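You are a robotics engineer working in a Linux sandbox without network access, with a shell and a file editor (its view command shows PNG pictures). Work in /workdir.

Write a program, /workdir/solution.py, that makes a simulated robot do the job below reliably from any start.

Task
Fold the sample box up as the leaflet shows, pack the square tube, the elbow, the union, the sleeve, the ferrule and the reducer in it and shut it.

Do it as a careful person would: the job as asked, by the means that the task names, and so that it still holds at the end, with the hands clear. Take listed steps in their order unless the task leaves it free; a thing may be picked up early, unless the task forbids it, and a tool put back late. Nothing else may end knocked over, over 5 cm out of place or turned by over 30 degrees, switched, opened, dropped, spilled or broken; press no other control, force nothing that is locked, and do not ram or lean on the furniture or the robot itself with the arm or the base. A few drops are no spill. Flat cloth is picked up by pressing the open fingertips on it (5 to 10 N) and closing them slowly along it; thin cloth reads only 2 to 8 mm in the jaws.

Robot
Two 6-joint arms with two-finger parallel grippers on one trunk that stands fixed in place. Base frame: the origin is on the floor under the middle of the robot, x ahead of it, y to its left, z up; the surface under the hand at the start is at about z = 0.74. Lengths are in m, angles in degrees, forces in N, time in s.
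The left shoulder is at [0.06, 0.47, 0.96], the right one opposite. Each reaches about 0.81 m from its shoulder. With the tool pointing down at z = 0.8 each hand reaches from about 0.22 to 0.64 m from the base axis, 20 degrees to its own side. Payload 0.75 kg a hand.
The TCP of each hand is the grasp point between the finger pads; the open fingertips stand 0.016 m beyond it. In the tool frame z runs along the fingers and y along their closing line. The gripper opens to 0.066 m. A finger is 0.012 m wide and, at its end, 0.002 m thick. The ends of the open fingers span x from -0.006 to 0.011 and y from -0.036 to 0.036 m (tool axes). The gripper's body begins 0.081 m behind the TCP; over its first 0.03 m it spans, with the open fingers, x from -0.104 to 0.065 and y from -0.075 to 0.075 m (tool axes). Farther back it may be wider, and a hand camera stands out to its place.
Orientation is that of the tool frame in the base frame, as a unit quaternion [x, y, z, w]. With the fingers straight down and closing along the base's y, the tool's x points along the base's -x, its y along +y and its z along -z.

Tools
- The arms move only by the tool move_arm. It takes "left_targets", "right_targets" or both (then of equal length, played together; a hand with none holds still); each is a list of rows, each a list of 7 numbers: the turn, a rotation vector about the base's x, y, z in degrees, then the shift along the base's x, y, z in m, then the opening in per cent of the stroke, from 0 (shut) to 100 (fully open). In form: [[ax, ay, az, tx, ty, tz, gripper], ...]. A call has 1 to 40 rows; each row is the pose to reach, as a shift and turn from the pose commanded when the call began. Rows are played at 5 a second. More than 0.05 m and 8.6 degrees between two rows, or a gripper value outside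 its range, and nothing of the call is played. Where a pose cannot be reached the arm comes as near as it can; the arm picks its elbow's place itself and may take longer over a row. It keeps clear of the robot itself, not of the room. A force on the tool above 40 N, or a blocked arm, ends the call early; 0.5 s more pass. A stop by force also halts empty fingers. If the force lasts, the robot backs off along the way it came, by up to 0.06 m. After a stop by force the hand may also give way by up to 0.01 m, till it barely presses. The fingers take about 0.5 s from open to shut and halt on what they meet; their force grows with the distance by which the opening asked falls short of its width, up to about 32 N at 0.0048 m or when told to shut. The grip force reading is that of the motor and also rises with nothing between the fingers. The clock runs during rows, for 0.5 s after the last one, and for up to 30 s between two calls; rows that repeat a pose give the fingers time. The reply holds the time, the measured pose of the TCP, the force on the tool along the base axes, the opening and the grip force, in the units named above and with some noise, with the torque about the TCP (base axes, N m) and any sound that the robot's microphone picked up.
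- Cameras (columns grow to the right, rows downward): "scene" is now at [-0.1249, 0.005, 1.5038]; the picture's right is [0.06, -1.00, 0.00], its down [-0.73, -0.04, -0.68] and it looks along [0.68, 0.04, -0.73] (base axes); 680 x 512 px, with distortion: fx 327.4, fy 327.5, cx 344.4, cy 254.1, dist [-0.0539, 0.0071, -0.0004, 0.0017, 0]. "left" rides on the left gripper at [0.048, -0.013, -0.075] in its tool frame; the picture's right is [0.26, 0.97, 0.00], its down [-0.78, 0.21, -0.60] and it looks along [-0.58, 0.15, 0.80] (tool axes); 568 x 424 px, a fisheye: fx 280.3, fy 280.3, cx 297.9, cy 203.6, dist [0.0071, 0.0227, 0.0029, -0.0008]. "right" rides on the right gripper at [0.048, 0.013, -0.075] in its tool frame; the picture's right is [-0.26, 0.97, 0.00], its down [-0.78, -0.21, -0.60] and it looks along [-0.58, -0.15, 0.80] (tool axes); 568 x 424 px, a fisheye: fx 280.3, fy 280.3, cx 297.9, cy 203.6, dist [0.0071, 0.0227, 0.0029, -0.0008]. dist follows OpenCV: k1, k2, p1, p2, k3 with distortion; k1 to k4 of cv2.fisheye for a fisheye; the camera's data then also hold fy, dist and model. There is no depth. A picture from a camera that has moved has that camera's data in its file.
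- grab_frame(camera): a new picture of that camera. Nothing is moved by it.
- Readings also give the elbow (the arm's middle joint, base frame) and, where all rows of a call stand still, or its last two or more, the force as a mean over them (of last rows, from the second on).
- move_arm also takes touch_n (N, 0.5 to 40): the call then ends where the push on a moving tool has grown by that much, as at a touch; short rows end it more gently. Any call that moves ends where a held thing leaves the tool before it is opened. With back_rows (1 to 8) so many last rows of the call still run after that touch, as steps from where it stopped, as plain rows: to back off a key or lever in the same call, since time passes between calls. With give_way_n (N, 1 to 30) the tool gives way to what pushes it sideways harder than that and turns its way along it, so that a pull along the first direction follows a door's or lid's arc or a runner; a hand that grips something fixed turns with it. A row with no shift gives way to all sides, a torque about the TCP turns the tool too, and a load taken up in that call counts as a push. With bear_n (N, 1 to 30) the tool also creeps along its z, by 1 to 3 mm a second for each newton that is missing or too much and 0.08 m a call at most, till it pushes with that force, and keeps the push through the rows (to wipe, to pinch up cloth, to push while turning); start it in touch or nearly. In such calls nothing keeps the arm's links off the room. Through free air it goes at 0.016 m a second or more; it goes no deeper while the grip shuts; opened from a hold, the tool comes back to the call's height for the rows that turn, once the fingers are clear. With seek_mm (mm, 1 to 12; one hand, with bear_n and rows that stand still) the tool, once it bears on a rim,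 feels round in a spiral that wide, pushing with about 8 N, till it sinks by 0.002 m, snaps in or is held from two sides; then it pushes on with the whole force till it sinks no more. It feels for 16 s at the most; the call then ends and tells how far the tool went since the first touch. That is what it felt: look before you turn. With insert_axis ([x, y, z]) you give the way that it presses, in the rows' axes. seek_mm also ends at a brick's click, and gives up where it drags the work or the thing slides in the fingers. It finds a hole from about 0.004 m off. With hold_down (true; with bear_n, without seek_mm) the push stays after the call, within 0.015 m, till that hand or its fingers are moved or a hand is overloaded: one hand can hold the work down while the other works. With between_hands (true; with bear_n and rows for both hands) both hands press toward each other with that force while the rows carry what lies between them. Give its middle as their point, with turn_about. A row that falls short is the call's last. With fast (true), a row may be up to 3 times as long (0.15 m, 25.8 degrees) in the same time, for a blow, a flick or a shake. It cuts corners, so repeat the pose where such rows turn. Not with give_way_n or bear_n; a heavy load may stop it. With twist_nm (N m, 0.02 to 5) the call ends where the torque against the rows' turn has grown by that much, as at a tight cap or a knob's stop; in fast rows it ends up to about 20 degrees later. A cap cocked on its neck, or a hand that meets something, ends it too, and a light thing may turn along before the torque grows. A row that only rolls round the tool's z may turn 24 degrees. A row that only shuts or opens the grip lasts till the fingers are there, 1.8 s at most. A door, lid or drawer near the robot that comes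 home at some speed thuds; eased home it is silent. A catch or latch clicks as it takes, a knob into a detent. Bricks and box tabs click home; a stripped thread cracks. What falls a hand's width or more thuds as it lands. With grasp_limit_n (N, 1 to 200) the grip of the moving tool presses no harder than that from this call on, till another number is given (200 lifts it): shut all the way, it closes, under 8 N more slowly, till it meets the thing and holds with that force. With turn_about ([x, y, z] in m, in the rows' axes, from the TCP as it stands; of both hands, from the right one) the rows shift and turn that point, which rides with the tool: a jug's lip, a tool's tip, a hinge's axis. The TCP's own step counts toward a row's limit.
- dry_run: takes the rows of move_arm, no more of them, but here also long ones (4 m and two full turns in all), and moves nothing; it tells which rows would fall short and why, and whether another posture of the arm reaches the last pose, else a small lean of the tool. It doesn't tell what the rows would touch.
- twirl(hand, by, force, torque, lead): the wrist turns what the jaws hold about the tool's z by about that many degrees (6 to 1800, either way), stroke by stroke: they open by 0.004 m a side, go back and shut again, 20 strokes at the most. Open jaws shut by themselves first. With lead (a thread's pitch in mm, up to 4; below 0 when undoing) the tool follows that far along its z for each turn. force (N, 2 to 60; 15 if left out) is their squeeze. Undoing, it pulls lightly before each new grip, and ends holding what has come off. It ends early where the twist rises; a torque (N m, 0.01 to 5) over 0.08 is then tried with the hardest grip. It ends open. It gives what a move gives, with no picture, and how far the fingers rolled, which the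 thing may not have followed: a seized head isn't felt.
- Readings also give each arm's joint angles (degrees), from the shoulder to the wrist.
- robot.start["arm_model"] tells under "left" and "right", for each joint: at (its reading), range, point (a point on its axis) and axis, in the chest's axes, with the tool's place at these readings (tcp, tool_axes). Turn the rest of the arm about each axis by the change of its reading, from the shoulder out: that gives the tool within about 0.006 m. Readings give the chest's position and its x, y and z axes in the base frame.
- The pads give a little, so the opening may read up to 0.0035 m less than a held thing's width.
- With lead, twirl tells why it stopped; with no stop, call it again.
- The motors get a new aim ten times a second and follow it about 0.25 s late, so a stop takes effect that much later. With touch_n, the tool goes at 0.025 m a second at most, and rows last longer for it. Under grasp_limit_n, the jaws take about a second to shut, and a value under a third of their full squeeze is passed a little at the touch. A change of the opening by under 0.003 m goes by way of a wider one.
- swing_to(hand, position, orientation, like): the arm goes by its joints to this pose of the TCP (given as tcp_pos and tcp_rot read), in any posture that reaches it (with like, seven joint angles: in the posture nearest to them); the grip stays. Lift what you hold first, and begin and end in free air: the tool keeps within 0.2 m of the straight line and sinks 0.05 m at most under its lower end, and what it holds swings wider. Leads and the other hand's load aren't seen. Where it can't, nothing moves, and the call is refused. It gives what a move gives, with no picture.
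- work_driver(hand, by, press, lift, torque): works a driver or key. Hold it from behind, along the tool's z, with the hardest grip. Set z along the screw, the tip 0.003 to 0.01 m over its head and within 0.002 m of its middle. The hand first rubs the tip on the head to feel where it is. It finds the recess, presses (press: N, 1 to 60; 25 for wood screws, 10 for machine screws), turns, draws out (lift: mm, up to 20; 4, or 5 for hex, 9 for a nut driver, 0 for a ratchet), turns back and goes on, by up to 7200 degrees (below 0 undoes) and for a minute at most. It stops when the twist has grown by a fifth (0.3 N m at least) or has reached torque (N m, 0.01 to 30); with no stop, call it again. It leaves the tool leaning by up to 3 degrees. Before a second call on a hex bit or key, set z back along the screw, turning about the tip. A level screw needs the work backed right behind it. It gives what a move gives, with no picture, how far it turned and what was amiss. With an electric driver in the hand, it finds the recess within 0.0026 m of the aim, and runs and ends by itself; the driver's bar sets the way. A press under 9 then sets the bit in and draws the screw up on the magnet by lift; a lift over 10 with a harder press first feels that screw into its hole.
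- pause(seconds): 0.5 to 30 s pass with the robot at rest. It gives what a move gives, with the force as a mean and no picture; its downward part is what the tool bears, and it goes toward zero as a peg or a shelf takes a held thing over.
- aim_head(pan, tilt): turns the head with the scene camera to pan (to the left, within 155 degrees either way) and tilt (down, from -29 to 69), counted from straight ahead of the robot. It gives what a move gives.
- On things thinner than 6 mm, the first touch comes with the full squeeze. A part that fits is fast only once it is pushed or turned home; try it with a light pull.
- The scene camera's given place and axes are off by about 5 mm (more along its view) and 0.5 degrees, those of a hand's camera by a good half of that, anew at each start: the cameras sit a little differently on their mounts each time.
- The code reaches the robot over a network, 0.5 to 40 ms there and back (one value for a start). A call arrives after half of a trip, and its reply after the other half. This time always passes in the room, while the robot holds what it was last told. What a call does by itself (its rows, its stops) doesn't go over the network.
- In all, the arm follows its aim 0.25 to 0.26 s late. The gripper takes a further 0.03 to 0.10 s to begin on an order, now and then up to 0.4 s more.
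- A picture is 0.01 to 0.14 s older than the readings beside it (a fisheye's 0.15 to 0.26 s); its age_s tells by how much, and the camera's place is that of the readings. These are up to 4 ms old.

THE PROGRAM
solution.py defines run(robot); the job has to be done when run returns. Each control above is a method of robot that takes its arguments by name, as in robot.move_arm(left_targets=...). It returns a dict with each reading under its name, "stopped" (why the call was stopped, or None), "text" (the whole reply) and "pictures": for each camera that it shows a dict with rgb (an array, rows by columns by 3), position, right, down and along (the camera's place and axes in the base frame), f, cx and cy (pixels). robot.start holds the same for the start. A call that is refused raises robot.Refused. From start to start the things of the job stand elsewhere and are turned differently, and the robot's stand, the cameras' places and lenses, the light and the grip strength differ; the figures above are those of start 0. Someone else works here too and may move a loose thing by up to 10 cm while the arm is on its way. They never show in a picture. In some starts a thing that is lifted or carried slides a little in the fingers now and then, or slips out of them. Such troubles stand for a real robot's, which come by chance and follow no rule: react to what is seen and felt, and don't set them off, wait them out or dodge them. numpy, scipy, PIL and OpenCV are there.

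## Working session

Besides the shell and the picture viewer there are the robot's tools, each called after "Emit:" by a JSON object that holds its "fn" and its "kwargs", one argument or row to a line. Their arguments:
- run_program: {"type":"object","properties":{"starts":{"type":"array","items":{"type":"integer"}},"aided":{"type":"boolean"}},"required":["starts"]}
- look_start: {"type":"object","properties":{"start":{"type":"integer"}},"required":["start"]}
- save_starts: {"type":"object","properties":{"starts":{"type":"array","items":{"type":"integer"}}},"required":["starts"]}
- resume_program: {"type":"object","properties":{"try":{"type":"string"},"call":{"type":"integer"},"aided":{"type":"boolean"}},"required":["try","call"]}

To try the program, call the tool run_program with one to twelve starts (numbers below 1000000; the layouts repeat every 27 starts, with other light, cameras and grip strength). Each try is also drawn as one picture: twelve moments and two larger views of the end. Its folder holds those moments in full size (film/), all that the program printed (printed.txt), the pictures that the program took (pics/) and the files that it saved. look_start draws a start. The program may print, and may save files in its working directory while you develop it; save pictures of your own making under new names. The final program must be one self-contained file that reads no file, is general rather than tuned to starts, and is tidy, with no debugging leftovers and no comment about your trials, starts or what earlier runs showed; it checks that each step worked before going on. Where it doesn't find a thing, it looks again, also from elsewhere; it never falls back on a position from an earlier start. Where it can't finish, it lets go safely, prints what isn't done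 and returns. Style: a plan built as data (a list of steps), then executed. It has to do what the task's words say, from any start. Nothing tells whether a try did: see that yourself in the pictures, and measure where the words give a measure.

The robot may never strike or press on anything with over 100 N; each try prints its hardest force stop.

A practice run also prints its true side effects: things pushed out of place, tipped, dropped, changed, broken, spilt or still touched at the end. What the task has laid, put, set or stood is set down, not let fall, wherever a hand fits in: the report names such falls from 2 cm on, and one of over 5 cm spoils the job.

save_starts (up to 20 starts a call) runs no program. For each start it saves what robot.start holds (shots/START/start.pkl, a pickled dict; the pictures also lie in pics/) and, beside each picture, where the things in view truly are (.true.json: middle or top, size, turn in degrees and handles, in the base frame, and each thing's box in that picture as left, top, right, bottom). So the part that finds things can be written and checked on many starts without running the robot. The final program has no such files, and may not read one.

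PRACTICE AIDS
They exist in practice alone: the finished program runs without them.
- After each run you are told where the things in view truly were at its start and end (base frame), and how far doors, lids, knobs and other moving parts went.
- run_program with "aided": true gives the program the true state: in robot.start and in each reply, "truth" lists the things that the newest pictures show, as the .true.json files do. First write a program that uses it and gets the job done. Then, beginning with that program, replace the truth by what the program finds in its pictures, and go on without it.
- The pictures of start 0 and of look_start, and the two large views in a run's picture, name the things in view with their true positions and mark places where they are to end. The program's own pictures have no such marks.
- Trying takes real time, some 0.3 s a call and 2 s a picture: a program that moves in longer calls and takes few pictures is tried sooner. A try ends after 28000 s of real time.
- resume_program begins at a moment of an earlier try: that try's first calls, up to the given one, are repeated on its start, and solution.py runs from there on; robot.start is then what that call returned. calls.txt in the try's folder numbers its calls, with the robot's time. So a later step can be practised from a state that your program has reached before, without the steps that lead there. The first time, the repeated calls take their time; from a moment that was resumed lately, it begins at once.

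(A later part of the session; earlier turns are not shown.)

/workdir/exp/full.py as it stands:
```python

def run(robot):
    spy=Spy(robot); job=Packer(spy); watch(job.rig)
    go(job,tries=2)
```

```bash
cd /workdir && ls && wc -l src/*.py tools/*.py exp/full.py && cat src/g_job.py
```

```text
exp
pics
runs
shots
solution.py
src
start0
tools
   163 src/a_geom.py
   184 src/b_arm.py
   220 src/c_box.py
   139 src/d_rig.py
    52 src/e_calib.py
   192 src/f_parts.py
    68 src/f_track.py
   476 src/g_job.py
   194 src/h_pack.py
    71 src/y_plan.py
    10 src/z_run.py
    36 tools/ba.py
     6 tools/build.py
    33 tools/cam.py
   161 tools/dev.py
     8 tools/ed.py
    53 tools/flat.py
    23 tools/fric.py
    25 tools/kin.py
    25 tools/kp.py
    22 tools/lib.py
    16 tools/mont.py
    15 tools/resid.py
    39 tools/slots.py
     4 exp/full.py
  2235 total


# ---------------------------------------------------------------- hand poses

def springs_to(angle):
    """Where a crease comes to rest that was folded this far."""
    return 0.6 * max(angle - 15, 0)


def jaws(arm, place, closing, tilt=0.0, lean=0.0):
    """Tool axes with the jaws closing along a level direction, the hand tilted out that way and leant toward its arm."""
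    ahead = np.cross(Z, closing)
    ahead = ahead * np.sign(ahead @ (place - arm.shoulder))
    return rot(np.cross(Z, closing) * np.radians(tilt)) @ leaning(bearing(ahead), lean)


def least_lean(arm, place):
    """How far the hand has to lean to reach a place on the table with some room to spare."""
    return np.degrees(np.arcsin(np.clip((np.linalg.norm((place - arm.shoulder)[:2]) - 0.55) / 0.2, 0, 1)))


def fingertip_at(point, axes, side, gap, facing=Z):
    """The tool pose that puts one fingertip, the one toward side (None for both), on a point of a surface."""
    finger = 0 if side is None else np.sign(axes[:, 1] @ side)
    corner = TIP + X * 0.005 * np.clip(-8 * axes[:, 0] @ facing, -1, 1) + Y * finger * gap / 2
    return frame(point - axes @ corner, axes)


def raised(pose, height):
    return frame(Z * height) @ pose


class Arc:
    """Way points for the finger that turns a panel of some width about its crease, from lying flat toward out.

    The hand tilts out by the three tilts as the panel passes 10, 45 and 80 degrees.
    """

    def __init__(self, arm, hinge, out, width, lean=0.0, tilts=(6, 14, 14)):
        self.arm, self.hinge, self.out, self.width, self.lean, self.tilts = arm, hinge, out, width, lean, tilts

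    def way(self, degrees, radius=None, turning=0.0, down=0.0):
        """The forces are square to the panel and downward."""
        along = self.out * np.cos(np.radians(degrees)) + Z * np.sin(np.radians(degrees))
        behind = self.out * np.sin(np.radians(degrees)) - Z * np.cos(np.radians(degrees))
        axes = jaws(self.arm, self.hinge, self.out, np.interp(degrees, (10, 45, 80), self.tilts), np.interp(degrees, (30, 100), (0, self.lean)))
        gap = np.interp(degrees, (95, 135), (STROKE, 0.025))
        point = self.hinge + along * (radius or self.width - 0.013) + behind * CARD / 2
        return Way(fingertip_at(point, axes, self.out, gap), gap, -behind * turning - Z * down)

    def rock(self, degrees, off, press=0.0, down=0.0, nip=0.0):
        """Puts one fingertip on the panel's edge and the other on the card inside the crease, both off outward by off.

        Below 0 degrees the first one is on the table and the second is still in the air.
        """
        angle = np.radians(degrees)
        outer = self.width * (self.out * np.cos(angle) + Z * max(np.sin(angle), 0)) - Z * CARD / 2
        across = outer - self.out * (self.width - STROKE) - Z * (CARD / 2 + self.width * max(-np.sin(angle), 0))
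        axes = jaws(self.arm, self.hinge, self.out, -np.degrees(np.arctan2(across[2], across @ self.out)),
                    np.interp(degrees, (12, 42), (0, self.lean)))
        gap = min(np.linalg.norm(across), STROKE)
        return Way(fingertip_at(self.hinge + outer + self.out * off, axes, self.out, gap, axes[:, 2]), gap - nip, -self.out * press - Z * down)


# ---------------------------------------------------------------- the job

class Job:
    """The folding and packing. Places on the box are given as u (away from the robot), v (toward the lid) and height."""

    def __init__(self, robot):
        self.rig = Rig(robot)
        self.box = self.table = self.flip = self.front = self.rear = None

    def at(self, u, v, z=0.0):
        return apply(self.box.pose, (self.flip * u, v, z))

    def toward(self, u, v, z=0.0):
        return self.box.pose[:3, :3] @ (self.flip * u, v, z)

    def named(self, panel, u):
        return panel if panel in PANELS else panel + "-+"[self.flip * u > 0]

    def park(self):
        """Takes both hands out of the head camera's view of the table."""
        self.rig.play({arm: self.route(arm, frame((0.3, 0.46 * arm.sign, 1.05), leaning(0, 0)), STROKE, 0.24)
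                       for arm in self.rig.arms.values()}, rest=2)

    def calibrate(self):
        """Finds the flat blank and uses it as the pattern by which arms and cameras are calibrated."""
        rig = self.rig
        for arm in rig.arms.values():
            rig.swing(arm, rig.posture(arm, frame((0.3, 0.46 * arm.sign, 1.05), leaning(0, 0))))
        rig.note(rig.robot.aim_head(pan=0, tilt=55))
        rig.scene_error = np.eye(4)
        pose = find_box(rig.look("scene"), Box(frame((0.4, 0, TABLE + CARD / 2))), range(0, 360, 3))
        if pose is None:
            raise Trouble("the flat box was not found")
        pictures = {side: [] for side in rig.arms}
        for x, y, z, yaw, lean, roll in VIEWS:
            rig.play({arm: rig.glide(arm, rig.posture(arm, frame((x, y * arm.sign + pose[1, 3] / 2, z),
                                                                 leaning(yaw * arm.sign, lean, roll * arm.sign))))
                      for arm in rig.arms.values()}, rest=2)
            for side in rig.arms:
                pictures[side].append(rig.look(side))
        self.park()
        scene = rig.look("scene")
        again = find_box(scene, Box(pose), range(-9, 10, 3))
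        if again is None or apart(pose, again)[0] > 0.008 or apart(pose, again)[1] > 4:
            raise Trouble("the flat box was moved")
        pose, counts = fit_arms(rig.arms, pictures, pose)
        seen, _, share = fit_view(scene, Box(pose), (6, 4, 3, 2, 2))
        if min(counts.values()) < 4 or share < 0.6:
            raise Trouble("the arms could not be calibrated")
        rig.scene_error, self.box = pose @ inverse(seen), Box(pose)
        scene.pose = rig.scene_error @ scene.pose
        self.table = find_table(scene)
        self.flip = 1 if pose[1, 1] > 0 else -1
        self.front, self.rear = (rig.arms[side] for side in ("right", "left")[::self.flip])

    def lifted(self, arm, pose, gap, height):
        """A tool pose raised till the hand is this high over the table and clear of the box, and leant if it is too far then."""
        hand, tops = apply(pose, hand_skin(gap)), self.box.surface() if self.box else np.zeros((1, 3))
        over = tops[:, 2] + 0.018 - hand[:, 2:] - 2 * np.maximum(cdist(hand[:, :2], tops[:, :2]) - 0.015, 0)
        pose = raised(pose, max(over.max(), TABLE + height - hand[:, 2].min(), 0))
        for _ in range(20):
            if np.linalg.norm(pose[:3, 3] - 0.2 * pose[:3, 2] - arm.shoulder) > 0.585:
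                pose = turn(np.cross(pose[:3, 3] - arm.shoulder, Z), 2, pose[:3, 3]) @ pose
        return pose

    def route(self, arm, pose, gap, height, via=()):
        """Rows that go up, across and down to a pose, with the fingertips at least this high over the table on the way."""
        rig = self.rig

        def lifted(pose, gap):
            return self.lifted(arm, pose, gap, height)

        if arm.lost:
            rig.move(arm, [Way(raised(lifted(arm.goal, arm.opening), 0.02))], 0.1)
            rig.swing(arm, arm.q)
        first, last, routes = lifted(arm.goal, arm.opening), lifted(pose, gap), []
        for aside in (0, 0.05, 0.1):
            shift = frame(Y * arm.sign * aside)
            rows = rig.trace(arm, [Way(first)] + [Way(shift @ first)] * bool(aside), 0.12)
            for stop in [*via, shift @ last]:
                across = rig.glide(arm, rig.posture(arm, lifted(stop, gap), rows[-1][0]), gap, rows[-1][0])
                rows += [(arm.solve(lifted(arm.true_pose(q), gap), q)[0], *rest) for q, *rest in across]
            routes.append(rows + rig.trace(arm, [Way(last)] * bool(aside) + [Way(pose, gap)], 0.12, rows[-1]))
            if rig.room(arm, routes[-1]) > min(0.02, rig.room(arm, [routes[-1][0], routes[-1][-1]]) - 0.003):
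                return routes[-1]
        return max(routes, key=lambda rows: rig.room(arm, rows))

    def travel(self, arm, pose, gap, height=0.09, via=()):
        """Takes a hand to a pose. The other one makes room first, unless it holds the work."""
        rig, other = self.rig, self.rig.other(arm)
        for _ in range(3):
            if not other.push.any() and rig.room(arm, [(rig.posture(arm, at), gap, 0) for at in (pose, self.lifted(arm, pose, gap, height))]) < 0.04:
                rig.play({other: self.route(other, frame(Y * other.sign * 0.08) @ other.goal, other.opening, height)}, rest=0)
        rig.play({arm: self.route(arm, pose, gap, height, via)})

    def stand_by(self, *arms, height=0.09):
        """Takes hands back to where their cameras overlook the box."""
        tracks = {}
        for arm in arms:
            other = self.rig.other(arm)
            v = -0.16 if arm is self.front else 0.2
            if other.push.any() and arm is self.rear:
                v = max(v, apply(inverse(self.box.pose), other.goal[:3, 3])[1] + 0.17)
            place = self.at(-0.05, v, 0.15)
            pose = frame(place, leaning(bearing(self.at(0, 0) - place) - 15 * arm.sign, 5))
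            tracks[arm] = self.route(arm, self.lifted(arm, pose, STROKE, height), STROKE, height)
        self.rig.play(tracks, rest=2)

    def track(self, folds=(), spans=(24, 16, 10, 6, 3, 2)):
        """Measures the box with all cameras, and looks for it all over the table if it isn't where it was."""
        pictures, folds = [self.rig.look(camera) for camera in ("scene", "left", "right")], dict(folds)
        box, share = fit_creases(pictures, self.box, folds, spans)
        pose = find_box(pictures[0], box, range(-60, 61, 3)) if share < 0.7 else None
        if pose is not None:
            box, share = max((box, share), fit_creases(pictures, Box(pose, self.box.angles), folds, spans), key=lambda fit: fit[1])
        self.seen(pictures, box, share, folds)
        if share < 0.5:
            raise Trouble("the box does not look as it should")
        self.box = box

    def release(self):
        """Ends all pressing and pinching."""
        self.rig.squeeze = FULL_SQUEEZE
        for arm in self.rig.arms.values():
            if not arm.lost and (arm.push.any() or arm.opening < 0.02):
                self.rig.move(arm, [Way(arm.goal), Way(arm.goal, max(arm.opening, 0.025))], rest=2)

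    def press(self, arm, u, v, gap=STROKE, lean=35, force=14):
        """Holds the card down with both fingertips."""
        place = self.at(u, v, CARD / 2)
        pose = fingertip_at(place, jaws(arm, place, self.toward(1, 0), 0, lean), None, gap)
        self.travel(arm, raised(pose, 0.012), gap)
        self.rig.move(arm, [Way(pose), Way(pose, push=-Z * force)], 0.03)

    def shove(self, target, height):
        """Presses on the card with both shut hands and carries it toward a pose."""
        def touch(arm, spot, pose):
            place = apply(pose, spot)
            return fingertip_at(place, leaning(bearing(place - arm.shoulder), max(least_lean(arm, place), 10)), None, 0)

        def awkward(arm, spot):
            places = [apply(pose, spot) for pose in (self.box.pose, target)]
            return (sum(max(least_lean(arm, place) - 20, 0) / 100 + 8 * max(0.32 - place[0], 0) for place in places)
                    + abs(spot[0]) - abs(spot[1]))

        rig, flat = self.rig, self.box.angles["top"] < 20
        spots = {arm: min((np.array([u, v, CARD / 2]) for u in np.linspace(-1, 1, 5) * (0.065 if flat else 0.03) for v in along),
                          key=lambda spot: awkward(arm, spot))
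                 for arm, along in ((self.front, (-0.11, -0.15) if flat else (-0.02,)), (self.rear, (0.11, 0.17) if flat else (0.21,)))}
        distance, angle = apart(self.box.pose, target)
        count = int(max(distance / 0.01, angle / 2.5)) + 1
        rig.play({arm: self.route(arm, raised(touch(arm, spot, self.box.pose), 0.008), 0, height) for arm, spot in spots.items()})
        rig.play({arm: rig.trace(arm, [Way(touch(arm, spot, self.box.pose), push=-Z * 5)], 0.025) for arm, spot in spots.items()})
        tracks = {}
        for arm, spot in spots.items():
            drag = 2.5 * unit(apply(target, spot) - apply(self.box.pose, spot)) - Z * 5
            ways = [Way(touch(arm, spot, blend(self.box.pose, target, step / count)), push=drag) for step in range(count + 1)]
            end = ways[-1].pose
            tracks[arm] = rig.trace(arm, ways + [ways[-1], Way(end, push=-Z * 5), Way(end), Way(raised(end, 0.03))], 0.1)
        rig.play(tracks)
        self.box.pose = blend(self.box.pose, target, 0.85)

    def square(self, x, y, inset=0.0):
        """The pose of a box that lies square, at x or as far in from the table's edge as inset, and y toward its front."""
        return frame((max(x, self.table[0, 0] + inset), y * self.front.sign, TABLE + CARD / 2)) @ turn(Z, 90 - 90 * self.flip)

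    def slide(self, x, y, inset=0.0, v=0.0):
        """Slides the box into place. It has to be truest at v."""
        target = self.square(x, y, inset)
        for attempt in range(10):
            distance, angle = apart(self.box.pose, target)
            if abs(self.at(0, v)[0] - target[0, 3]) < 0.007 and distance < 0.014 and angle < 3.5:
                return self.stand_by(self.front, self.rear) if attempt else None
            self.shove(blend(self.box.pose, target, min(1.15, 0.09 / distance, 18 / angle)), 0.01 if attempt else 0.09)
            self.track(spans=(40, 28, 18, 10, 6, 3, 2))
        raise Trouble("the box could not be slid into place")

    def lift_edge(self, arc, last=45, squeeze=5):
        """Gets a flat panel off the table.

        One finger pushes against its edge. Then the hand rocks over onto the other finger and takes the edge along.
        """
        rig, arm = self.rig, arc.arm
        self.travel(arm, raised(arc.rock(-6, 0.01).pose, 0.008), STROKE)
        for press in (3.5, 4.5, 2.5, 5.5):
            off = 0.0
            rig.move(arm, [arc.rock(-6, 0.012, down=3)], 0.03)
            for _ in range(2):
                rig.move(arm, [arc.rock(-6, off, press + 1, 3)], 0.015, rest=2)
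                off += (arm.pose - arm.goal)[:3, 3] @ arc.out
            if off > -0.018:
                rig.move(arm, [arc.rock(a, off, press, 10) for a in (-6, 0, 6)], 0.015)
                rig.squeeze = squeeze
                rig.move(arm, [arc.rock(6, off, press, 12, 0.009)]
                         + [arc.rock(a, off, 2, 12, 0.009) for a in np.linspace(15, last, 4)], 0.035)
            held = arm.grip > 2
            self.say(f"{off * 1000:.0f}/{arm.gap * 1000:.0f}/{arm.grip:.0f}" + "+" * held)
            if held:
                rig.move(arm, [arc.rock(a, off, 1, 8, 0.009) for a in np.linspace(last, springs_to(last) + 5, 3)], 0.06, rest=0)
            rig.squeeze = FULL_SQUEEZE
            rig.move(arm, [Way(raised(arm.goal, 0.004), STROKE), Way(raised(arc.rock(springs_to(last), 0.012).pose, 0.005)),
                           Way(raised(arc.rock(-6, 0.012).pose, 0.004))], 0.06, rest=0)
            if held:
                return
            if off <= -0.018:
                break
        raise Trouble("an edge could not be lifted off the table")

    def fold_over(self, arc, now, angle, force):
        """Folds a panel from the angle that it has now so far over that it springs back to the one that it needs."""
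        first = np.clip(now - 25, 4, 50)
        if now < 15:
            self.lift_edge(arc)
        elif apart(arc.arm.goal, arc.way(first).pose)[0] > 0.07:
            self.travel(arc.arm, arc.way(first, arc.width + 0.01).pose, STROKE)
        ways = [arc.way(first + more, arc.width - less) for more, less in ((0, -0.01), (4, 0.005), (21, 0.01))]
        ways += [arc.way(a, turning=2) for a in np.linspace(first + 41, angle, 10)]
        self.rig.move(arc.arm, ways + [arc.way(angle, down=force)], 0.035, rest=2)
        self.rig.move(arc.arm, [arc.way(a) for a in np.linspace(angle, springs_to(angle) - 20, 6)], 0.06)
        self.stand_by(arc.arm)
        self.stand_by(self.rig.other(arc.arm))

    def fold_side(self, u):
        self.press(self.rear, -0.025 * u, 0.0, 0.045, 38, 18)
        arc = Arc(self.front, self.at(0.101 * u, -0.052), self.toward(u, 0), 0.0543, 20)
        self.fold_over(arc, self.box.angles[self.named("side", u)], 166, 13)

    def hold_side(self, arm, u, v):
        """Pinches a side wall from above and holds it just short of upright."""
        place = self.at(0.1035 * u, v, 0.034)
        pose = fingertip_at(place, jaws(arm, place, self.toward(u, 0), 4, 38), None, 0)
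        self.travel(arm, pose, 0.034)
        self.rig.move(arm, [Way(pose, 0.008), Way(pose, 0), Way(pose, 0, -Z * 2)], rest=3)

    def fold_ear(self, u, v):
        """Sweeps an ear round with one finger and creases it against its side wall between both."""
        arm, other = (self.front, self.rear) if v < 0 else (self.rear, self.front)
        name = self.named("front ear" if v < 0 else "back ear", u)
        self.hold_side(other, u, 0.055 if v < 0 else -0.036)
        tilt = np.clip(least_lean(arm, self.at(0.135 * u, 0.1 * v)) - 10, 0, 10)
        axes, height, wall = jaws(arm, self.at(0, 0), self.toward(1, 0), -tilt, 27), 0.027, 0.103

        def way(degrees):
            cos, sin = np.cos(np.radians(degrees)), np.sin(np.radians(degrees))
            clear = np.interp(degrees, (0, 90, 130), (0.014, 0.004, 0.002))
            across = wall - 0.034 * sin + clear * cos
            gap = max(wall + 0.01 - across, 0.006)
            return Way(fingertip_at(self.at(u * across, v * (0.0722 + 0.034 * cos + clear * sin), height), axes, self.toward(-u, 0), gap), gap)

        first = min(self.box.angles[name], 60) - 22
        self.travel(arm, way(first).pose, way(first).gap)
        squeeze = fingertip_at(self.at(u * (wall + CARD / 2), v * 0.044, height), axes, self.toward(u, 0), 0.008)
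        self.rig.move(arm, [way(a) for a in np.linspace(first, 150, 11)[1:]] + [Way(squeeze, 0.008)], 0.05, rest=3)
        self.rig.move(arm, [way(a) for a in (150, 125, 100, 75)], 0.06)
        self.release()
        self.stand_by(arm, other)

    def crease_inner(self):
        self.press(self.rear, 0, 0.045, 0.02, 42, 15)
        self.fold_over(Arc(self.front, self.at(0, -0.131), self.toward(0, -1), 0.054), self.box.angles["top"], 170, 3)

    def roll_front(self):
        """Stands the front wall up with one finger, while the other rolls the inner wall over the ears."""
        self.press(self.rear, 0, 0.045, 0.02, 42, 18)
        self.track()
        arm, out, u, now = self.front, self.toward(0, -1), 0.05, self.box.angles["front"]
        arc = Arc(arm, self.at(u, -0.0746), out, 0.055)

        def grip(degrees):
            corner = self.at(u, -0.0746 - 0.0542 * np.cos(np.radians(degrees)), 0.0542 * np.sin(np.radians(degrees)))
            axes = jaws(arm, corner, out, -degrees / 6)
            return fingertip_at(corner - 0.03 * axes[:, 2], axes, None, 0)

        def span(outer, inner, inward, down=0.0):
            """Puts the fingertips on two places, each given as distance inside the wall's crease and height."""
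            across = np.subtract(inner, outer)
            axes, gap = jaws(arm, arc.hinge, out, np.degrees(np.arctan2(across[1], across[0]))), np.linalg.norm(across)
            return Way(fingertip_at(self.at(u, outer[0] - 0.0746, outer[1]), axes, out, gap), gap, -out * inward - Z * down)

        if now < 13:
            self.travel(arm, grip(0), 0.04)
            self.rig.move(arm, [Way(grip(0), 0.008), Way(grip(0), 0)], rest=3)
            self.rig.move(arm, [Way(grip(a), 0, Z * 2) for a in (15, 30, 45)] + [Way(grip(25), 0)], 0.04)
            self.rig.move(arm, [Way(arm.goal, STROKE), arc.way(5, 0.08)], 0.05)
        else:
            self.travel(arm, arc.way(max(now - 25, 5), 0.08).pose, STROKE)
        ways = [arc.way(a, r, 2) for a, r in ((8, 0.056), (25, 0.052), (45, 0.048), (60, 0.042)) if a > now - 25]
        ways += [span(outer, np.add(outer, STROKE * 0.707), 2) for outer in ((-0.016, 0.04), (-0.006, 0.042), (-0.002, 0.042))]
        self.rig.move(arm, ways, 0.035)
        self.rig.move(arm, [span((-0.002, 0.042), (0.028, 0.072), 2)], rest=3)
        ways = []
        for share in np.linspace(0, 1, 8):
            down, radius = np.radians(-10 + 95 * share), 0.03 + 0.005 * share
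            ways.append(span((-0.002 + 0.001 * share, max(0.041 - 0.028 * share, 0.02)),
                             (0.002 + 0.003 * share + radius * np.cos(down), 0.055 - radius * np.sin(down)), 2 - 2 * share, 2 * np.cos(down)))
        self.rig.steer(arm, ways)
        self.seat_tabs(u)
        self.stand_by(arm, self.rear)

    def seat_tabs(self, u):
        """Squeezes the double wall and rocks the jaws, till the inner wall's tabs click into their slots.

        Rocking outward lifts tabs that drag on the floor, rocking inward draws them down.
        """
        rig, arm, out = self.rig, self.front, self.toward(0, -1)

        def pinch(tilt, width, gap):
            place = self.at(u, -0.0754 + width / 2, 0.014)
            return Way(fingertip_at(place, jaws(arm, place, out, tilt), None, 0), gap)

        width, rig.clicks = arm.gap, 0
        for _ in range(7):
            first, last = (-6, 10) if width > 0.009 else (4, -9)
            rig.move(arm, [pinch(first, width, width + 0.005)])
            rig.move(arm, [pinch(first, width, 0)], rest=2)
            rig.move(arm, [pinch(last, 0.006, 0)], 0.04)
            width = arm.gap
            self.say(f"w{width * 1000:.1f}")
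            rig.move(arm, [pinch(last, width, width + 0.005)])
            if rig.clicks >= 2:
                break
        rig.move(arm, [pinch(3, width, 0.04)])
        self.say(f"clicks {self.rig.clicks}")

    def fold_wing(self, u):
        self.press(self.front, -0.015 * u - 0.005, 0.175, 0.045, 38, 18)
        arc = Arc(self.rear, self.at(0.0975 * u, 0.228), self.toward(u, 0), 0.0465, 25)
        self.fold_over(arc, self.box.angles[self.named("wing", u)], 174, 5)

    def fold_flap(self):
        self.press(self.front, 0, 0.175, 0.02, 38, 18)
        self.fold_over(Arc(self.rear, self.at(0.0, 0.2705), self.toward(0, 1), 0.0465, 0, (6, 14, 32)), self.box.angles["flap"], 112, 0)

    def on_lid(self, panel, distance, back, lid, flap=0.0):
        """A point on the outside of the lid or its flap, and the way that it faces, with their creases at these angles."""
        pose = self.box.changed({"back": back, "lid": lid, "flap": flap}).frames()[panel]
        return apply(pose, PANELS[panel][1] + Y * distance - Z * CARD / 2), -pose[:3, 2]

    def rear_finger(self, point, tilt, gap, push=(0, 0, 0)):
        """The way point that puts the rear hand's leading finger on a point, with the other one behind and below it."""
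        return Way(fingertip_at(point, jaws(self.rear, point, self.toward(0, 1), tilt), self.toward(0, -1), gap), gap, push)

    def under_lid(self, degrees):
        """The way point from which the rear hand holds the lid's end up at this angle, on the back of its finger."""
        tilt = np.interp(degrees, (30, 75), (35, 45))
        slope = np.radians(max(degrees, 113 - tilt))
        end = self.on_lid("lid", 0.142, min(degrees, 90), max(degrees - 90, 0))[0]
        return self.rear_finger(end - 0.022 * self.toward(0, np.cos(slope), np.sin(slope)), tilt, 0)

    def swing_lid(self, last):
        """Gets the rear hand under the lid's end and pushes it up to an angle."""
        first = np.clip(self.box.angles["back"] + self.box.angles["lid"] - 10, 11, last)
        self.travel(self.rear, frame(self.toward(0, 0.045)) @ self.under_lid(first).pose, 0)
        self.rig.move(self.rear, [self.under_lid(a) for a in np.linspace(first, last, 14)], 0.09)

    def lift_lid(self):
        """Carries the flat lid off the table by its flap."""
        def pinch(back, tilt, gap, pull=0.0):
            point = self.on_lid("flap", 0.024, back, back / 6, 90 - tilt - back * 7 / 6)[0]
            return Way(fingertip_at(point, jaws(self.rear, point, self.toward(0, 1), tilt), None, 0), gap, pull * unit(point - self.at(0, 0.0746)))

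        self.travel(self.rear, pinch(0, 22, 0).pose, STROKE)
        self.rig.move(self.rear, [pinch(0, 22, 0.008), pinch(0, 22, 0)], rest=3)
        self.rig.move(self.rear, [pinch(a, 22 - a / 2, 0, 2) for a in np.linspace(0, 60, 8)], 0.06)
        self.rig.move(self.rear, [pinch(a, 22 - a, 0) for a in np.linspace(50, 20, 4)] + [pinch(20, 2, STROKE)], 0.08)
        self.box.angles["back"] = 19

    def raise_back(self):
        """Stands the back wall up, while the front hand holds the tray by its front wall."""
        place = self.at(0.03, -0.0724, 0.024)
        hold = fingertip_at(place, jaws(self.front, place, self.toward(0, -1), 4), None, 0)
        self.travel(self.front, hold, 0.04)
        self.rig.move(self.front, [Way(hold, 0.012), Way(hold, 0), Way(hold, 0, -Z * 2)], rest=3)
        if self.box.angles["back"] < 12:
            self.lift_lid()
        self.swing_lid(112)
        self.rig.move(self.rear, [self.under_lid(a) for a in np.linspace(112, 28, 8)] + [Way(frame(self.toward(0, 0.045)) @ self.under_lid(28).pose)], 0.12)
        self.box.angles |= {"back": 32, "lid": 6}
        self.release()
        self.stand_by(self.front, self.rear)

    def shut_lid(self):
        """The rear hand brings the lid down and backs the box; the front one first stops it and then bends the flap in."""
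        rig, front, rear, flap = self.rig, self.front, self.rear, self.box.angles["flap"]

        def span(lid, distance=0.055, back=0.0, down=0.0):
            point = self.on_lid("lid", distance, 90, lid)[0]
            across = (self.at(0, 0.076) - point) @ self.toward(0, 1)
            return self.rear_finger(point, np.degrees(np.arccos(np.clip(across / 0.062, 0.707, 1))), 0.062, self.toward(0, -back, -down))

        def both_tips(point, facing, off=0.0, force=0.0):
            return Way(fingertip_at(point + facing * off, jaws(front, point, self.toward(1, 0), 0, 45), None, 0.05, facing), 0.05, -facing * force)

        def bend(lid, degrees, distance, off=0.0, force=0.0):
            return both_tips(*self.on_lid("flap", distance, 90, lid, degrees), off, force)

        wall = self.at(0, -0.0754, 0.035), self.toward(0, -1)
        self.travel(front, both_tips(*wall, 0.035).pose, 0.05)
        rig.move(front, [both_tips(*wall, 0.001)], 0.05)
        self.swing_lid(100)
        rig.move(rear, [span(a, s) for a, s in ((18, 0.11), (26, 0.085), (34, 0.06), (42, 0.055), (50, 0.055), (56, 0.055))], 0.06)
        rig.move(front, [both_tips(*wall, 0.06), Way(frame(self.toward(0, -0.03)) @ bend(56, flap, 0.036, 0.025).pose), bend(56, flap, 0.036, 0.012)], 0.1)
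        rig.play({front: rig.trace(front, [bend(56, a, 0.036, force=2) for a in np.linspace(flap, 120, 7)], 0.05),
                  rear: rig.trace(rear, [span(56), span(56, back=1), span(56, back=2)], 0.05)})
        rig.play({front: rig.trace(front, [bend(a, 120, r, force=2) for a, r in zip(np.linspace(58, 78, 8), np.linspace(0.036, 0.014, 8))], 0.08),
                  rear: rig.trace(rear, [span(a, back=2, down=2) for a in np.linspace(58, 78, 8)], 0.08)})
        rig.move(front, [Way(frame(self.toward(0, -0.03, 0.005)) @ front.goal), Way(frame(self.toward(0, -0.03, 0.04)) @ front.goal),
                         both_tips(*self.on_lid("lid", 0.125, 90, 78), 0.015)], 0.08)
        rig.play({front: rig.trace(front, [both_tips(*self.on_lid("lid", 0.125, 90, a), force=f) for a, f in ((78, 0), (84, 2), (90, 3), (90, 5))], 0.04),
                  rear: rig.trace(rear, [span(a) for a in (78, 78, 78, 84, 90)], 0.04)}, rest=3)
        rig.play({arm: rig.trace(arm, [Way(arm.goal), Way(frame(self.toward(0, 0.008 * (arm is rear), 0.03)) @ arm.goal)], 0.03) for arm in (front, rear)})
        self.stand_by(front, rear)
```

```bash
cd /workdir && cat src/d_rig.py src/b_arm.py
```

```text
# ---------------------------------------------------------------- the robot

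class Way:
    """A way point of one hand: tool pose, finger gap (None keeps it) and the force that it is to press with."""

    def __init__(self, pose, gap=None, push=(0, 0, 0)):
        self.pose, self.gap, self.push = pose, gap, np.array(push, float)


class Rig:
    """Moves the calibrated arms and takes pictures."""

    def __init__(self, robot):
        self.robot = robot
        self.arms = {side: Arm(robot.start, side) for side in ("left", "right")}
        self.scene_error = np.eye(4)
        self.clicks, self.squeeze = 0, FULL_SQUEEZE

    def note(self, reply):
        for arm in self.arms.values():
            arm.read(reply)
        self.clicks += str(reply.get("heard")).count("click")
        return reply

    def look(self, camera):
        picture = Picture(self.robot.grab_frame(camera=camera)["pictures"][camera])
        dark = picture.light < np.percentile(picture.light, 90) - 0.95
        dark &= picture.warmth < np.median(picture.warmth[dark]) + 0.3
        if camera == "scene":
            picture.pose = self.scene_error @ picture.pose
        else:
            arm = self.arms[camera]
            picture.pose, picture.q = arm.pose @ arm.mount, arm.q
        picture.hidden = cv2.dilate(cv2.morphologyEx(dark.astype(np.float32), cv2.MORPH_OPEN, np.ones((4, 4))), np.ones((5, 5)))
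        return picture

    def command(self, arm, order, q):
        """Commands a pose outright. Rows only tell changes, and a stop leaves it unknown what they start from."""
        self.note(self.robot.swing_to(hand=arm.side, position=order[:3, 3].tolist(),
                                      orientation=Rotation.from_matrix(order[:3, :3]).as_quat().tolist(),
                                      like=np.degrees(np.insert(q, 2, 0)).tolist()))
        arm.order, arm.lost = order, False

    def swing(self, arm, q):
        arm.way = np.sign(q - arm.q)
        self.command(arm, arm.chain(q)[0], q)
        arm.goal, arm.aim, arm.push = arm.pose, arm.q, np.zeros(3)

    def trace(self, arm, ways, speed, after=None):
        """Rows (joint readings, gap, push) along straight lines through the way points, from here or after a row."""
        rows, q = [], after[0] if after else arm.q
        last = Way(arm.true_pose(q), *after[1:]) if after else Way(arm.goal, arm.opening, arm.push)
        for way in ways:
            way = Way(way.pose, last.gap if way.gap is None else way.gap, way.push)
            distance, angle = apart(last.pose, way.pose)
            count = int(max(distance / (0.2 * speed), angle / min(6.0, 80 * speed), abs(way.gap - last.gap) / 0.025) + 0.999) or 1
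            for share in np.arange(1, count + 1) / count:
                q, error = arm.solve(blend(last.pose, way.pose, share), q)
                if error > 0.002:
                    raise Trouble(f"the {arm.side} hand cannot reach {way.pose[:3, 3].round(3)}")
                rows.append((q, last.gap + share * (way.gap - last.gap), last.push + share * (way.push - last.push)))
            last = way
        return rows

    def other(self, arm):
        return self.arms["left" if arm.side == "right" else "right"]

    def room(self, arm, rows):
        """How near the hand comes to the other one along these rows."""
        other = self.other(arm)
        return min(hand_distance(apply(arm.true_pose(q), hand_points(gap)), other.goal, other.opening) for q, gap, _ in rows)

    def play(self, tracks, rest=1):
        """Plays rows for one or both arms together; the shorter track waits at its end."""
        if len(tracks) == 1 and any(self.room(arm, rows[1:] or rows) <= 0 for arm, rows in tracks.items()):
            raise Trouble("the hands would meet")
        length = max(len(rows) for rows in tracks.values()) + rest
        orders = [{arm: (arm.order, arm.opening) for arm in self.arms.values()} for _ in range(length)]
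        for arm, rows in tracks.items():
            rows = rows + rows[-1:] * (length - len(rows))
            for order, pose, row in zip(orders, arm.orders([row[0] for row in rows], [row[2] for row in rows]), rows):
                order[arm] = (pose, row[1])
        while orders:
            orders = orders[self.send(orders):]
        for arm, rows in tracks.items():
            arm.goal, arm.push = arm.true_pose(rows[-1][0]), rows[-1][2]

    def send(self, orders):
        """Makes one call of as many orders as fit into it, and tells how many of them are done."""
        steps, last = [], {arm: arm.order for arm in self.arms.values()}
        for index, order in enumerate(orders):
            spans = [apart(last[arm], pose) for arm, (pose, _) in order.items()]
            count = int(max(max(distance / 0.048, angle / 8.3) for distance, angle in spans)) + 1
            steps += [(index + part // count, {arm: (blend(last[arm], pose, part / count), gap) for arm, (pose, gap) in order.items()})
                      for part in range(1, count + 1)]
            last = {arm: pose for arm, (pose, _) in order.items()}
        steps = steps[:40]
        reply = self.note(self.robot.move_arm(grasp_limit_n=self.squeeze, **{arm.side + "_targets": [
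            [*np.degrees(rotvec(step[arm][0][:3, :3] @ arm.order[:3, :3].T)).tolist(),
             *(step[arm][0][:3, 3] - arm.order[:3, 3]).tolist(), float(np.clip(step[arm][1] / STROKE, 0, 1) * 100)]
            for _, step in steps] for arm in last}))
        stop, row = str(reply["stopped"]), re.search(r"row (\d+)", str(reply["stopped"]))
        done, step = steps[min(int(row[1]), len(steps)) - 1 if row else -1]
        for arm in last:
            arm.order, arm.opening = step[arm]
        if "left the tool" in stop:
            for arm in sorted(last, key=lambda arm: -np.linalg.norm(arm.push)):
                self.command(arm, arm.order, arm.q)
        elif reply["stopped"] or "out of reach" in reply["text"]:
            for arm in last:
                arm.order, arm.goal, arm.aim, arm.push, arm.lost = arm.reading.copy(), arm.pose, arm.q, np.zeros(3), True
            raise Halted(stop if reply["stopped"] else "a pose was out of reach")
        return done

    def move(self, arm, ways, speed=0.06, rest=1):
        self.play({arm: self.trace(arm, ways, speed)}, rest)

    def steer(self, arm, ways, speed=0.04, most=7.0):
        """Takes way points one call at a time, each time pushing harder against what held the hand off the last one."""
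        extra = np.zeros(3)
        for way in ways:
            self.move(arm, [Way(way.pose, way.gap, way.push + extra)], speed)
            reach = arm.jacobian(arm.q)[1][:3]
            extra += 0.7 * np.linalg.solve(reach / STIFFNESS @ reach.T, (arm.goal - arm.pose)[:3, 3])
            extra *= min(1, most / np.linalg.norm(extra))

    def glide(self, arm, q, gap=None, first=None):
        """Rows that take the joints straight to a posture."""
        gap, first = arm.opening if gap is None else gap, arm.q if first is None else first
        count = int(max(np.abs(q - first).max() / 0.16, apart(arm.true_pose(first), arm.true_pose(q))[0] / 0.03)) + 1
        return [(first + (q - first) * share, gap, np.zeros(3)) for share in np.arange(1, count + 1) / count]

    def posture(self, arm, pose, near=None):
        found, near = arm.postures(pose), arm.q if near is None else near
        if not found:
            raise Trouble(f"the {arm.side} hand cannot reach {pose[:3, 3].round(3)}")
        return min(found, key=lambda q: np.abs(q - near)[3:].sum() + 0.5 * abs(q[3]))


# ---------------------------------------------------------------- arms

JOINTS = [0, 1, 3, 4, 5, 6]
STROKE = 0.066
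FULL_SQUEEZE = 200
TIP = np.array([0.003, 0.0, 0.0168])
MOUNTS = {"left": frame((0.0482, -0.0127, -0.0748), rot((-0.5439, -0.4181, 1.2644))),
          "right": frame((0.0482, 0.0128, -0.0742), rot((-0.4481, -0.5825, 1.7594)))}
FINGER = np.array([(0.008, 0.0, 0.0168), (-0.0019, 0.0, 0.0169), (-0.0273, 0.0069, -0.055), (0.0165, 0.0199, -0.025),
                   (0.008, 0.0024, 0.0168), (-0.0019, 0.002, 0.0169), (-0.013, 0.02, -0.025), (-0.028, 0.026, -0.055),
                   (0.028, 0.0069, -0.042), (0.028, 0.026, -0.042), (0.028, 0.0069, -0.055), (0.028, 0.026, -0.06),
                   (-0.02, 0.008, -0.081), (0.02, 0.008, -0.081), (-0.02, 0.03, -0.081), (0.02, 0.03, -0.081)])
STIFFNESS = np.array([110.0, 265.0, 227.0, 15.0, 37.0, 10.0])


class Arm:
    """Kinematics of one arm, its calibration and the play that friction leaves in its joints."""

    def __init__(self, start, side):
        model = start["arm_model"][side]
        self.side = side
        self.sign = 1 if side == "left" else -1
        self.zero = np.radians(np.array(model["at"])[JOINTS])
        self.limits = np.radians(np.array(model["range"])[JOINTS])
        self.pivots = np.array(model["point"])[JOINTS] + start["chest position"]
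        self.axes = unit(np.array(model["axis"])[JOINTS])
        self.home = frame(np.add(model["tcp"], start["chest position"]),
                          Rotation.from_matrix(np.array(model["tool_axes"]).T).as_matrix())
        self.shoulder = self.pivots[1]
        self.offsets = np.zeros(6)
        self.mount = MOUNTS[side]
        self.way = np.zeros(6)
        self.opening = STROKE
        self.push = np.zeros(3)
        self.read(start)
        self.order = self.reading.copy()
        self.goal, self.aim, self.lost = self.pose, self.q, False

    def chain(self, q):
        """The flange pose at these joint angles, with each joint's axis and a point on it."""
        axes, place = np.eye(3), np.zeros(3)
        lines, points = [], []
        for axis, pivot, angle in zip(self.axes, self.pivots, q - self.zero):
            lines.append(axes @ axis)
            points.append(axes @ pivot + place)
            step = rot(axis * angle)
            place = place + axes @ (pivot - step @ pivot)
            axes = axes @ step
        return frame(place, axes) @ self.home, np.array(lines), np.array(points)

    def jacobian(self, q):
        pose, lines, points = self.chain(q)
        return pose, np.vstack([np.cross(lines, pose[:3, 3] - points).T, lines.T])

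    def invert(self, target, q, rounds=40, damping=2e-6):
        """Joint angles near q that bring the flange to the target, and the error that is left."""
        for _ in range(rounds):
            pose, jacobian = self.jacobian(q)
            error = np.r_[target[:3, 3] - pose[:3, 3], 0.2 * rotvec(target[:3, :3] @ pose[:3, :3].T)]
            if np.linalg.norm(error) < 3e-5:
                break
            jacobian[3:] *= 0.2
            step = jacobian.T @ np.linalg.solve(jacobian @ jacobian.T + damping * np.eye(6), error)
            q = np.clip(q + step * min(1.0, 0.3 / np.abs(step).max()), *self.limits.T)
        return q, np.linalg.norm(error)

    def true_pose(self, q):
        return self.chain(q + self.offsets)[0]

    def solve(self, pose, q):
        """Joint readings at which the fingers truly stand at this pose."""
        q, error = self.invert(pose, q + self.offsets)
        return q - self.offsets, error

    def read(self, reply):
        self.reading = frame(reply[self.side + "_tcp_pos"], Rotation.from_quat(reply[self.side + "_tcp_rot"]).as_matrix())
        rough = np.radians(np.array(reply[self.side + "_joint angles"])[JOINTS])
        self.q = self.invert(self.reading, rough, 2, 2e-3)[0]
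        self.gap, self.grip = reply[self.side + "_finger_gap"], reply[self.side + "_finger_force"]
        self.force = np.array(reply[self.side + "_ft_force"])

    @property
    def pose(self):
        return self.true_pose(self.q)

    def lag(self, q):
        """How far each joint sags under the arm's weight, and how far friction makes it trail its order."""
        pose, lines, points = self.chain(q)
        hand = pose[:3, 3] - 0.1 * pose[:3, 2]
        arm_lever = np.cross(0.3 * points[2] + 0.35 * points[4] + 0.35 * hand - points[1], lines[1])[2]
        hand_lever = np.cross(hand - points[4], lines[4])[2]
        return (np.radians([0, 3.6 * arm_lever, 0.33, 0, 2.8 * hand_lever, 0]),
                np.radians([0.14, 0.4 + 1.9 * arm_lever, 0.38, 0.12, 0.22, 0.14]))

    def orders(self, path, pushes):
        """Poses to command so that the joints, lagging by their play, follow a path of joint angles."""
        poses = []
        for q, push in zip(path, pushes):
            aim = q + self.jacobian(q)[1][:3].T @ push / STIFFNESS
            moved = np.abs(aim - self.aim) > np.radians(0.06)
            self.way, self.aim = np.where(moved, np.sign(aim - self.aim), self.way), np.where(moved, aim, self.aim)
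            sag, play = self.lag(q)
            poses.append(self.chain(aim + self.way * play - sag)[0])
        return poses

    def postures(self, pose):
        """The sets of joint readings that reach a pose, elbow up."""
        wrist = pose[:3, 3] - 0.2 * pose[:3, 2] - self.shoulder
        swing = -self.sign * np.arctan2(wrist[1], wrist[0])
        first = self.solve(pose, self.q)
        found = [first[0]] if first[1] < 3e-4 else []
        for roll, pitch, spin in ((0, 1, 0), (0, 1, 2.2), (0, 1, -2.2), (1.5, 1, -1.5), (-1.5, 1, 1.5), (0, -0.5, 1), (0, -0.5, -1)):
            if found:
                break
            q, error = self.solve(pose, np.array([swing, 0.5, 1.5, roll, pitch, spin]))
            found += [q] * bool(error < 3e-4)
        for q in found[:1]:
            flipped = q + self.offsets
            flipped[3:] = flipped[3] + np.pi, -flipped[4], flipped[5] + np.pi
            flipped[[3, 5]] = (flipped[[3, 5]] + np.pi) % (2 * np.pi) - np.pi
            other, error = self.solve(pose, flipped - self.offsets)
            found += [other] * bool(error < 3e-4)
        return found


def finger_points(gap):
    """The corners of both fingers in the tool's frame."""
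    return np.array([(FINGER + (0, gap / 2, 0)) * (1, side, 1) for side in (-1, 1)])


def hand_blocks(gap):
    """The hand as blocks in the tool's frame, each by two opposite corners."""
    return np.array([[(-0.033, -0.075, -0.115), (0.033, 0.075, -0.081)], [(-0.104, -0.022, -0.135), (-0.04, 0.022, -0.085)],
                     [(0.03, -0.025, -0.1), (0.065, 0.025, -0.07)], [(-0.03, -0.03, -0.24), (0.03, 0.03, -0.12)],
                     [(-0.028, -gap / 2 - 0.027, -0.081), (0.028, gap / 2 + 0.027, -0.04)],
                     [(-0.01, -gap / 2 - 0.012, -0.04), (0.014, gap / 2 + 0.012, 0.017)]])


def hand_points(gap):
    grid = np.array(np.meshgrid(*[np.linspace(0, 1, 5)] * 3)).reshape(3, -1).T
    return np.vstack([low + grid * (high - low) for low, high in hand_blocks(gap)])


def hand_skin(gap):
    """Points on the tapering fingers and on the corners of the hand's body, in the tool's frame."""
    fingers = [(x, side * (gap / 2 + y), TIP[2] - back) for back in np.arange(0, 0.057, 0.008) for side in (-1, 1)
               for y in (0, 0.002 + 0.43 * back) for x in np.linspace(-0.002 - 0.35 * back, 0.008 + 0.34 * back, 3)]
    return np.vstack([fingers, hand_points(gap)[:375:4]])


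def hand_distance(points, pose, gap):
    """How near some points come to a hand."""
    local, blocks = apply(inverse(pose), points)[:, None], hand_blocks(gap)
    return np.linalg.norm(np.maximum(np.maximum(blocks[:, 0] - local, local - blocks[:, 1]), 0), axis=2).min()


def fit_mount(pictures, side):
    """Where the hand's camera sits on the tool, from the outline of the open fingertips."""
    light = np.exp(np.percentile([picture.light for picture in pictures], 75, axis=0))
    places, ways = [], []
    for sign, corners in zip((-1, 1), finger_points(STROKE)):
        for first, second, count, sense in ((4, 3, 14, -1), (0, 1, 6, 1), (1, 2, 18, 1)):
            for share in np.linspace(0.12, 0.8, count):
                places.append(corners[first] + share * (corners[second] - corners[first]))
                ways.append((corners[second] - corners[first]) * sign * sense)
    places, ways = np.array(places), np.array(ways)

    def pixels(shift, points):
        return pictures[0].lens(apply(inverse(MOUNTS[side]), points - shift))

    shift = np.zeros(3)
    for span in (32, 24, 16, 10, 6, 3):
        spots = pixels(shift, places)
        across = unit((pixels(shift, places + 1e-3 * ways) - spots) @ [[0, 1], [-1, 0]])
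        steps = np.arange(-span - 2, span + 2.01, 0.25)
        profile = pictures[0].sample(light, spots[:, None] + across[:, None] * steps[:, None])
        rise = (profile[:, 12:-4] - profile[:, 4:-12]) * (profile[:, :-16] < 0.7 * profile[:, 16:])
        found = spots + across * steps[8:-8][rise.argmax(1)][:, None]
        clear = rise.max(1) > 15
        shift = least_squares(lambda s: np.r_[((pixels(s, places) - found) * across).sum(1) * clear, s / 0.01],
                              shift, x_scale=0.001, loss="cauchy", f_scale=span / 5).x
    return frame(shift) @ MOUNTS[side]
```

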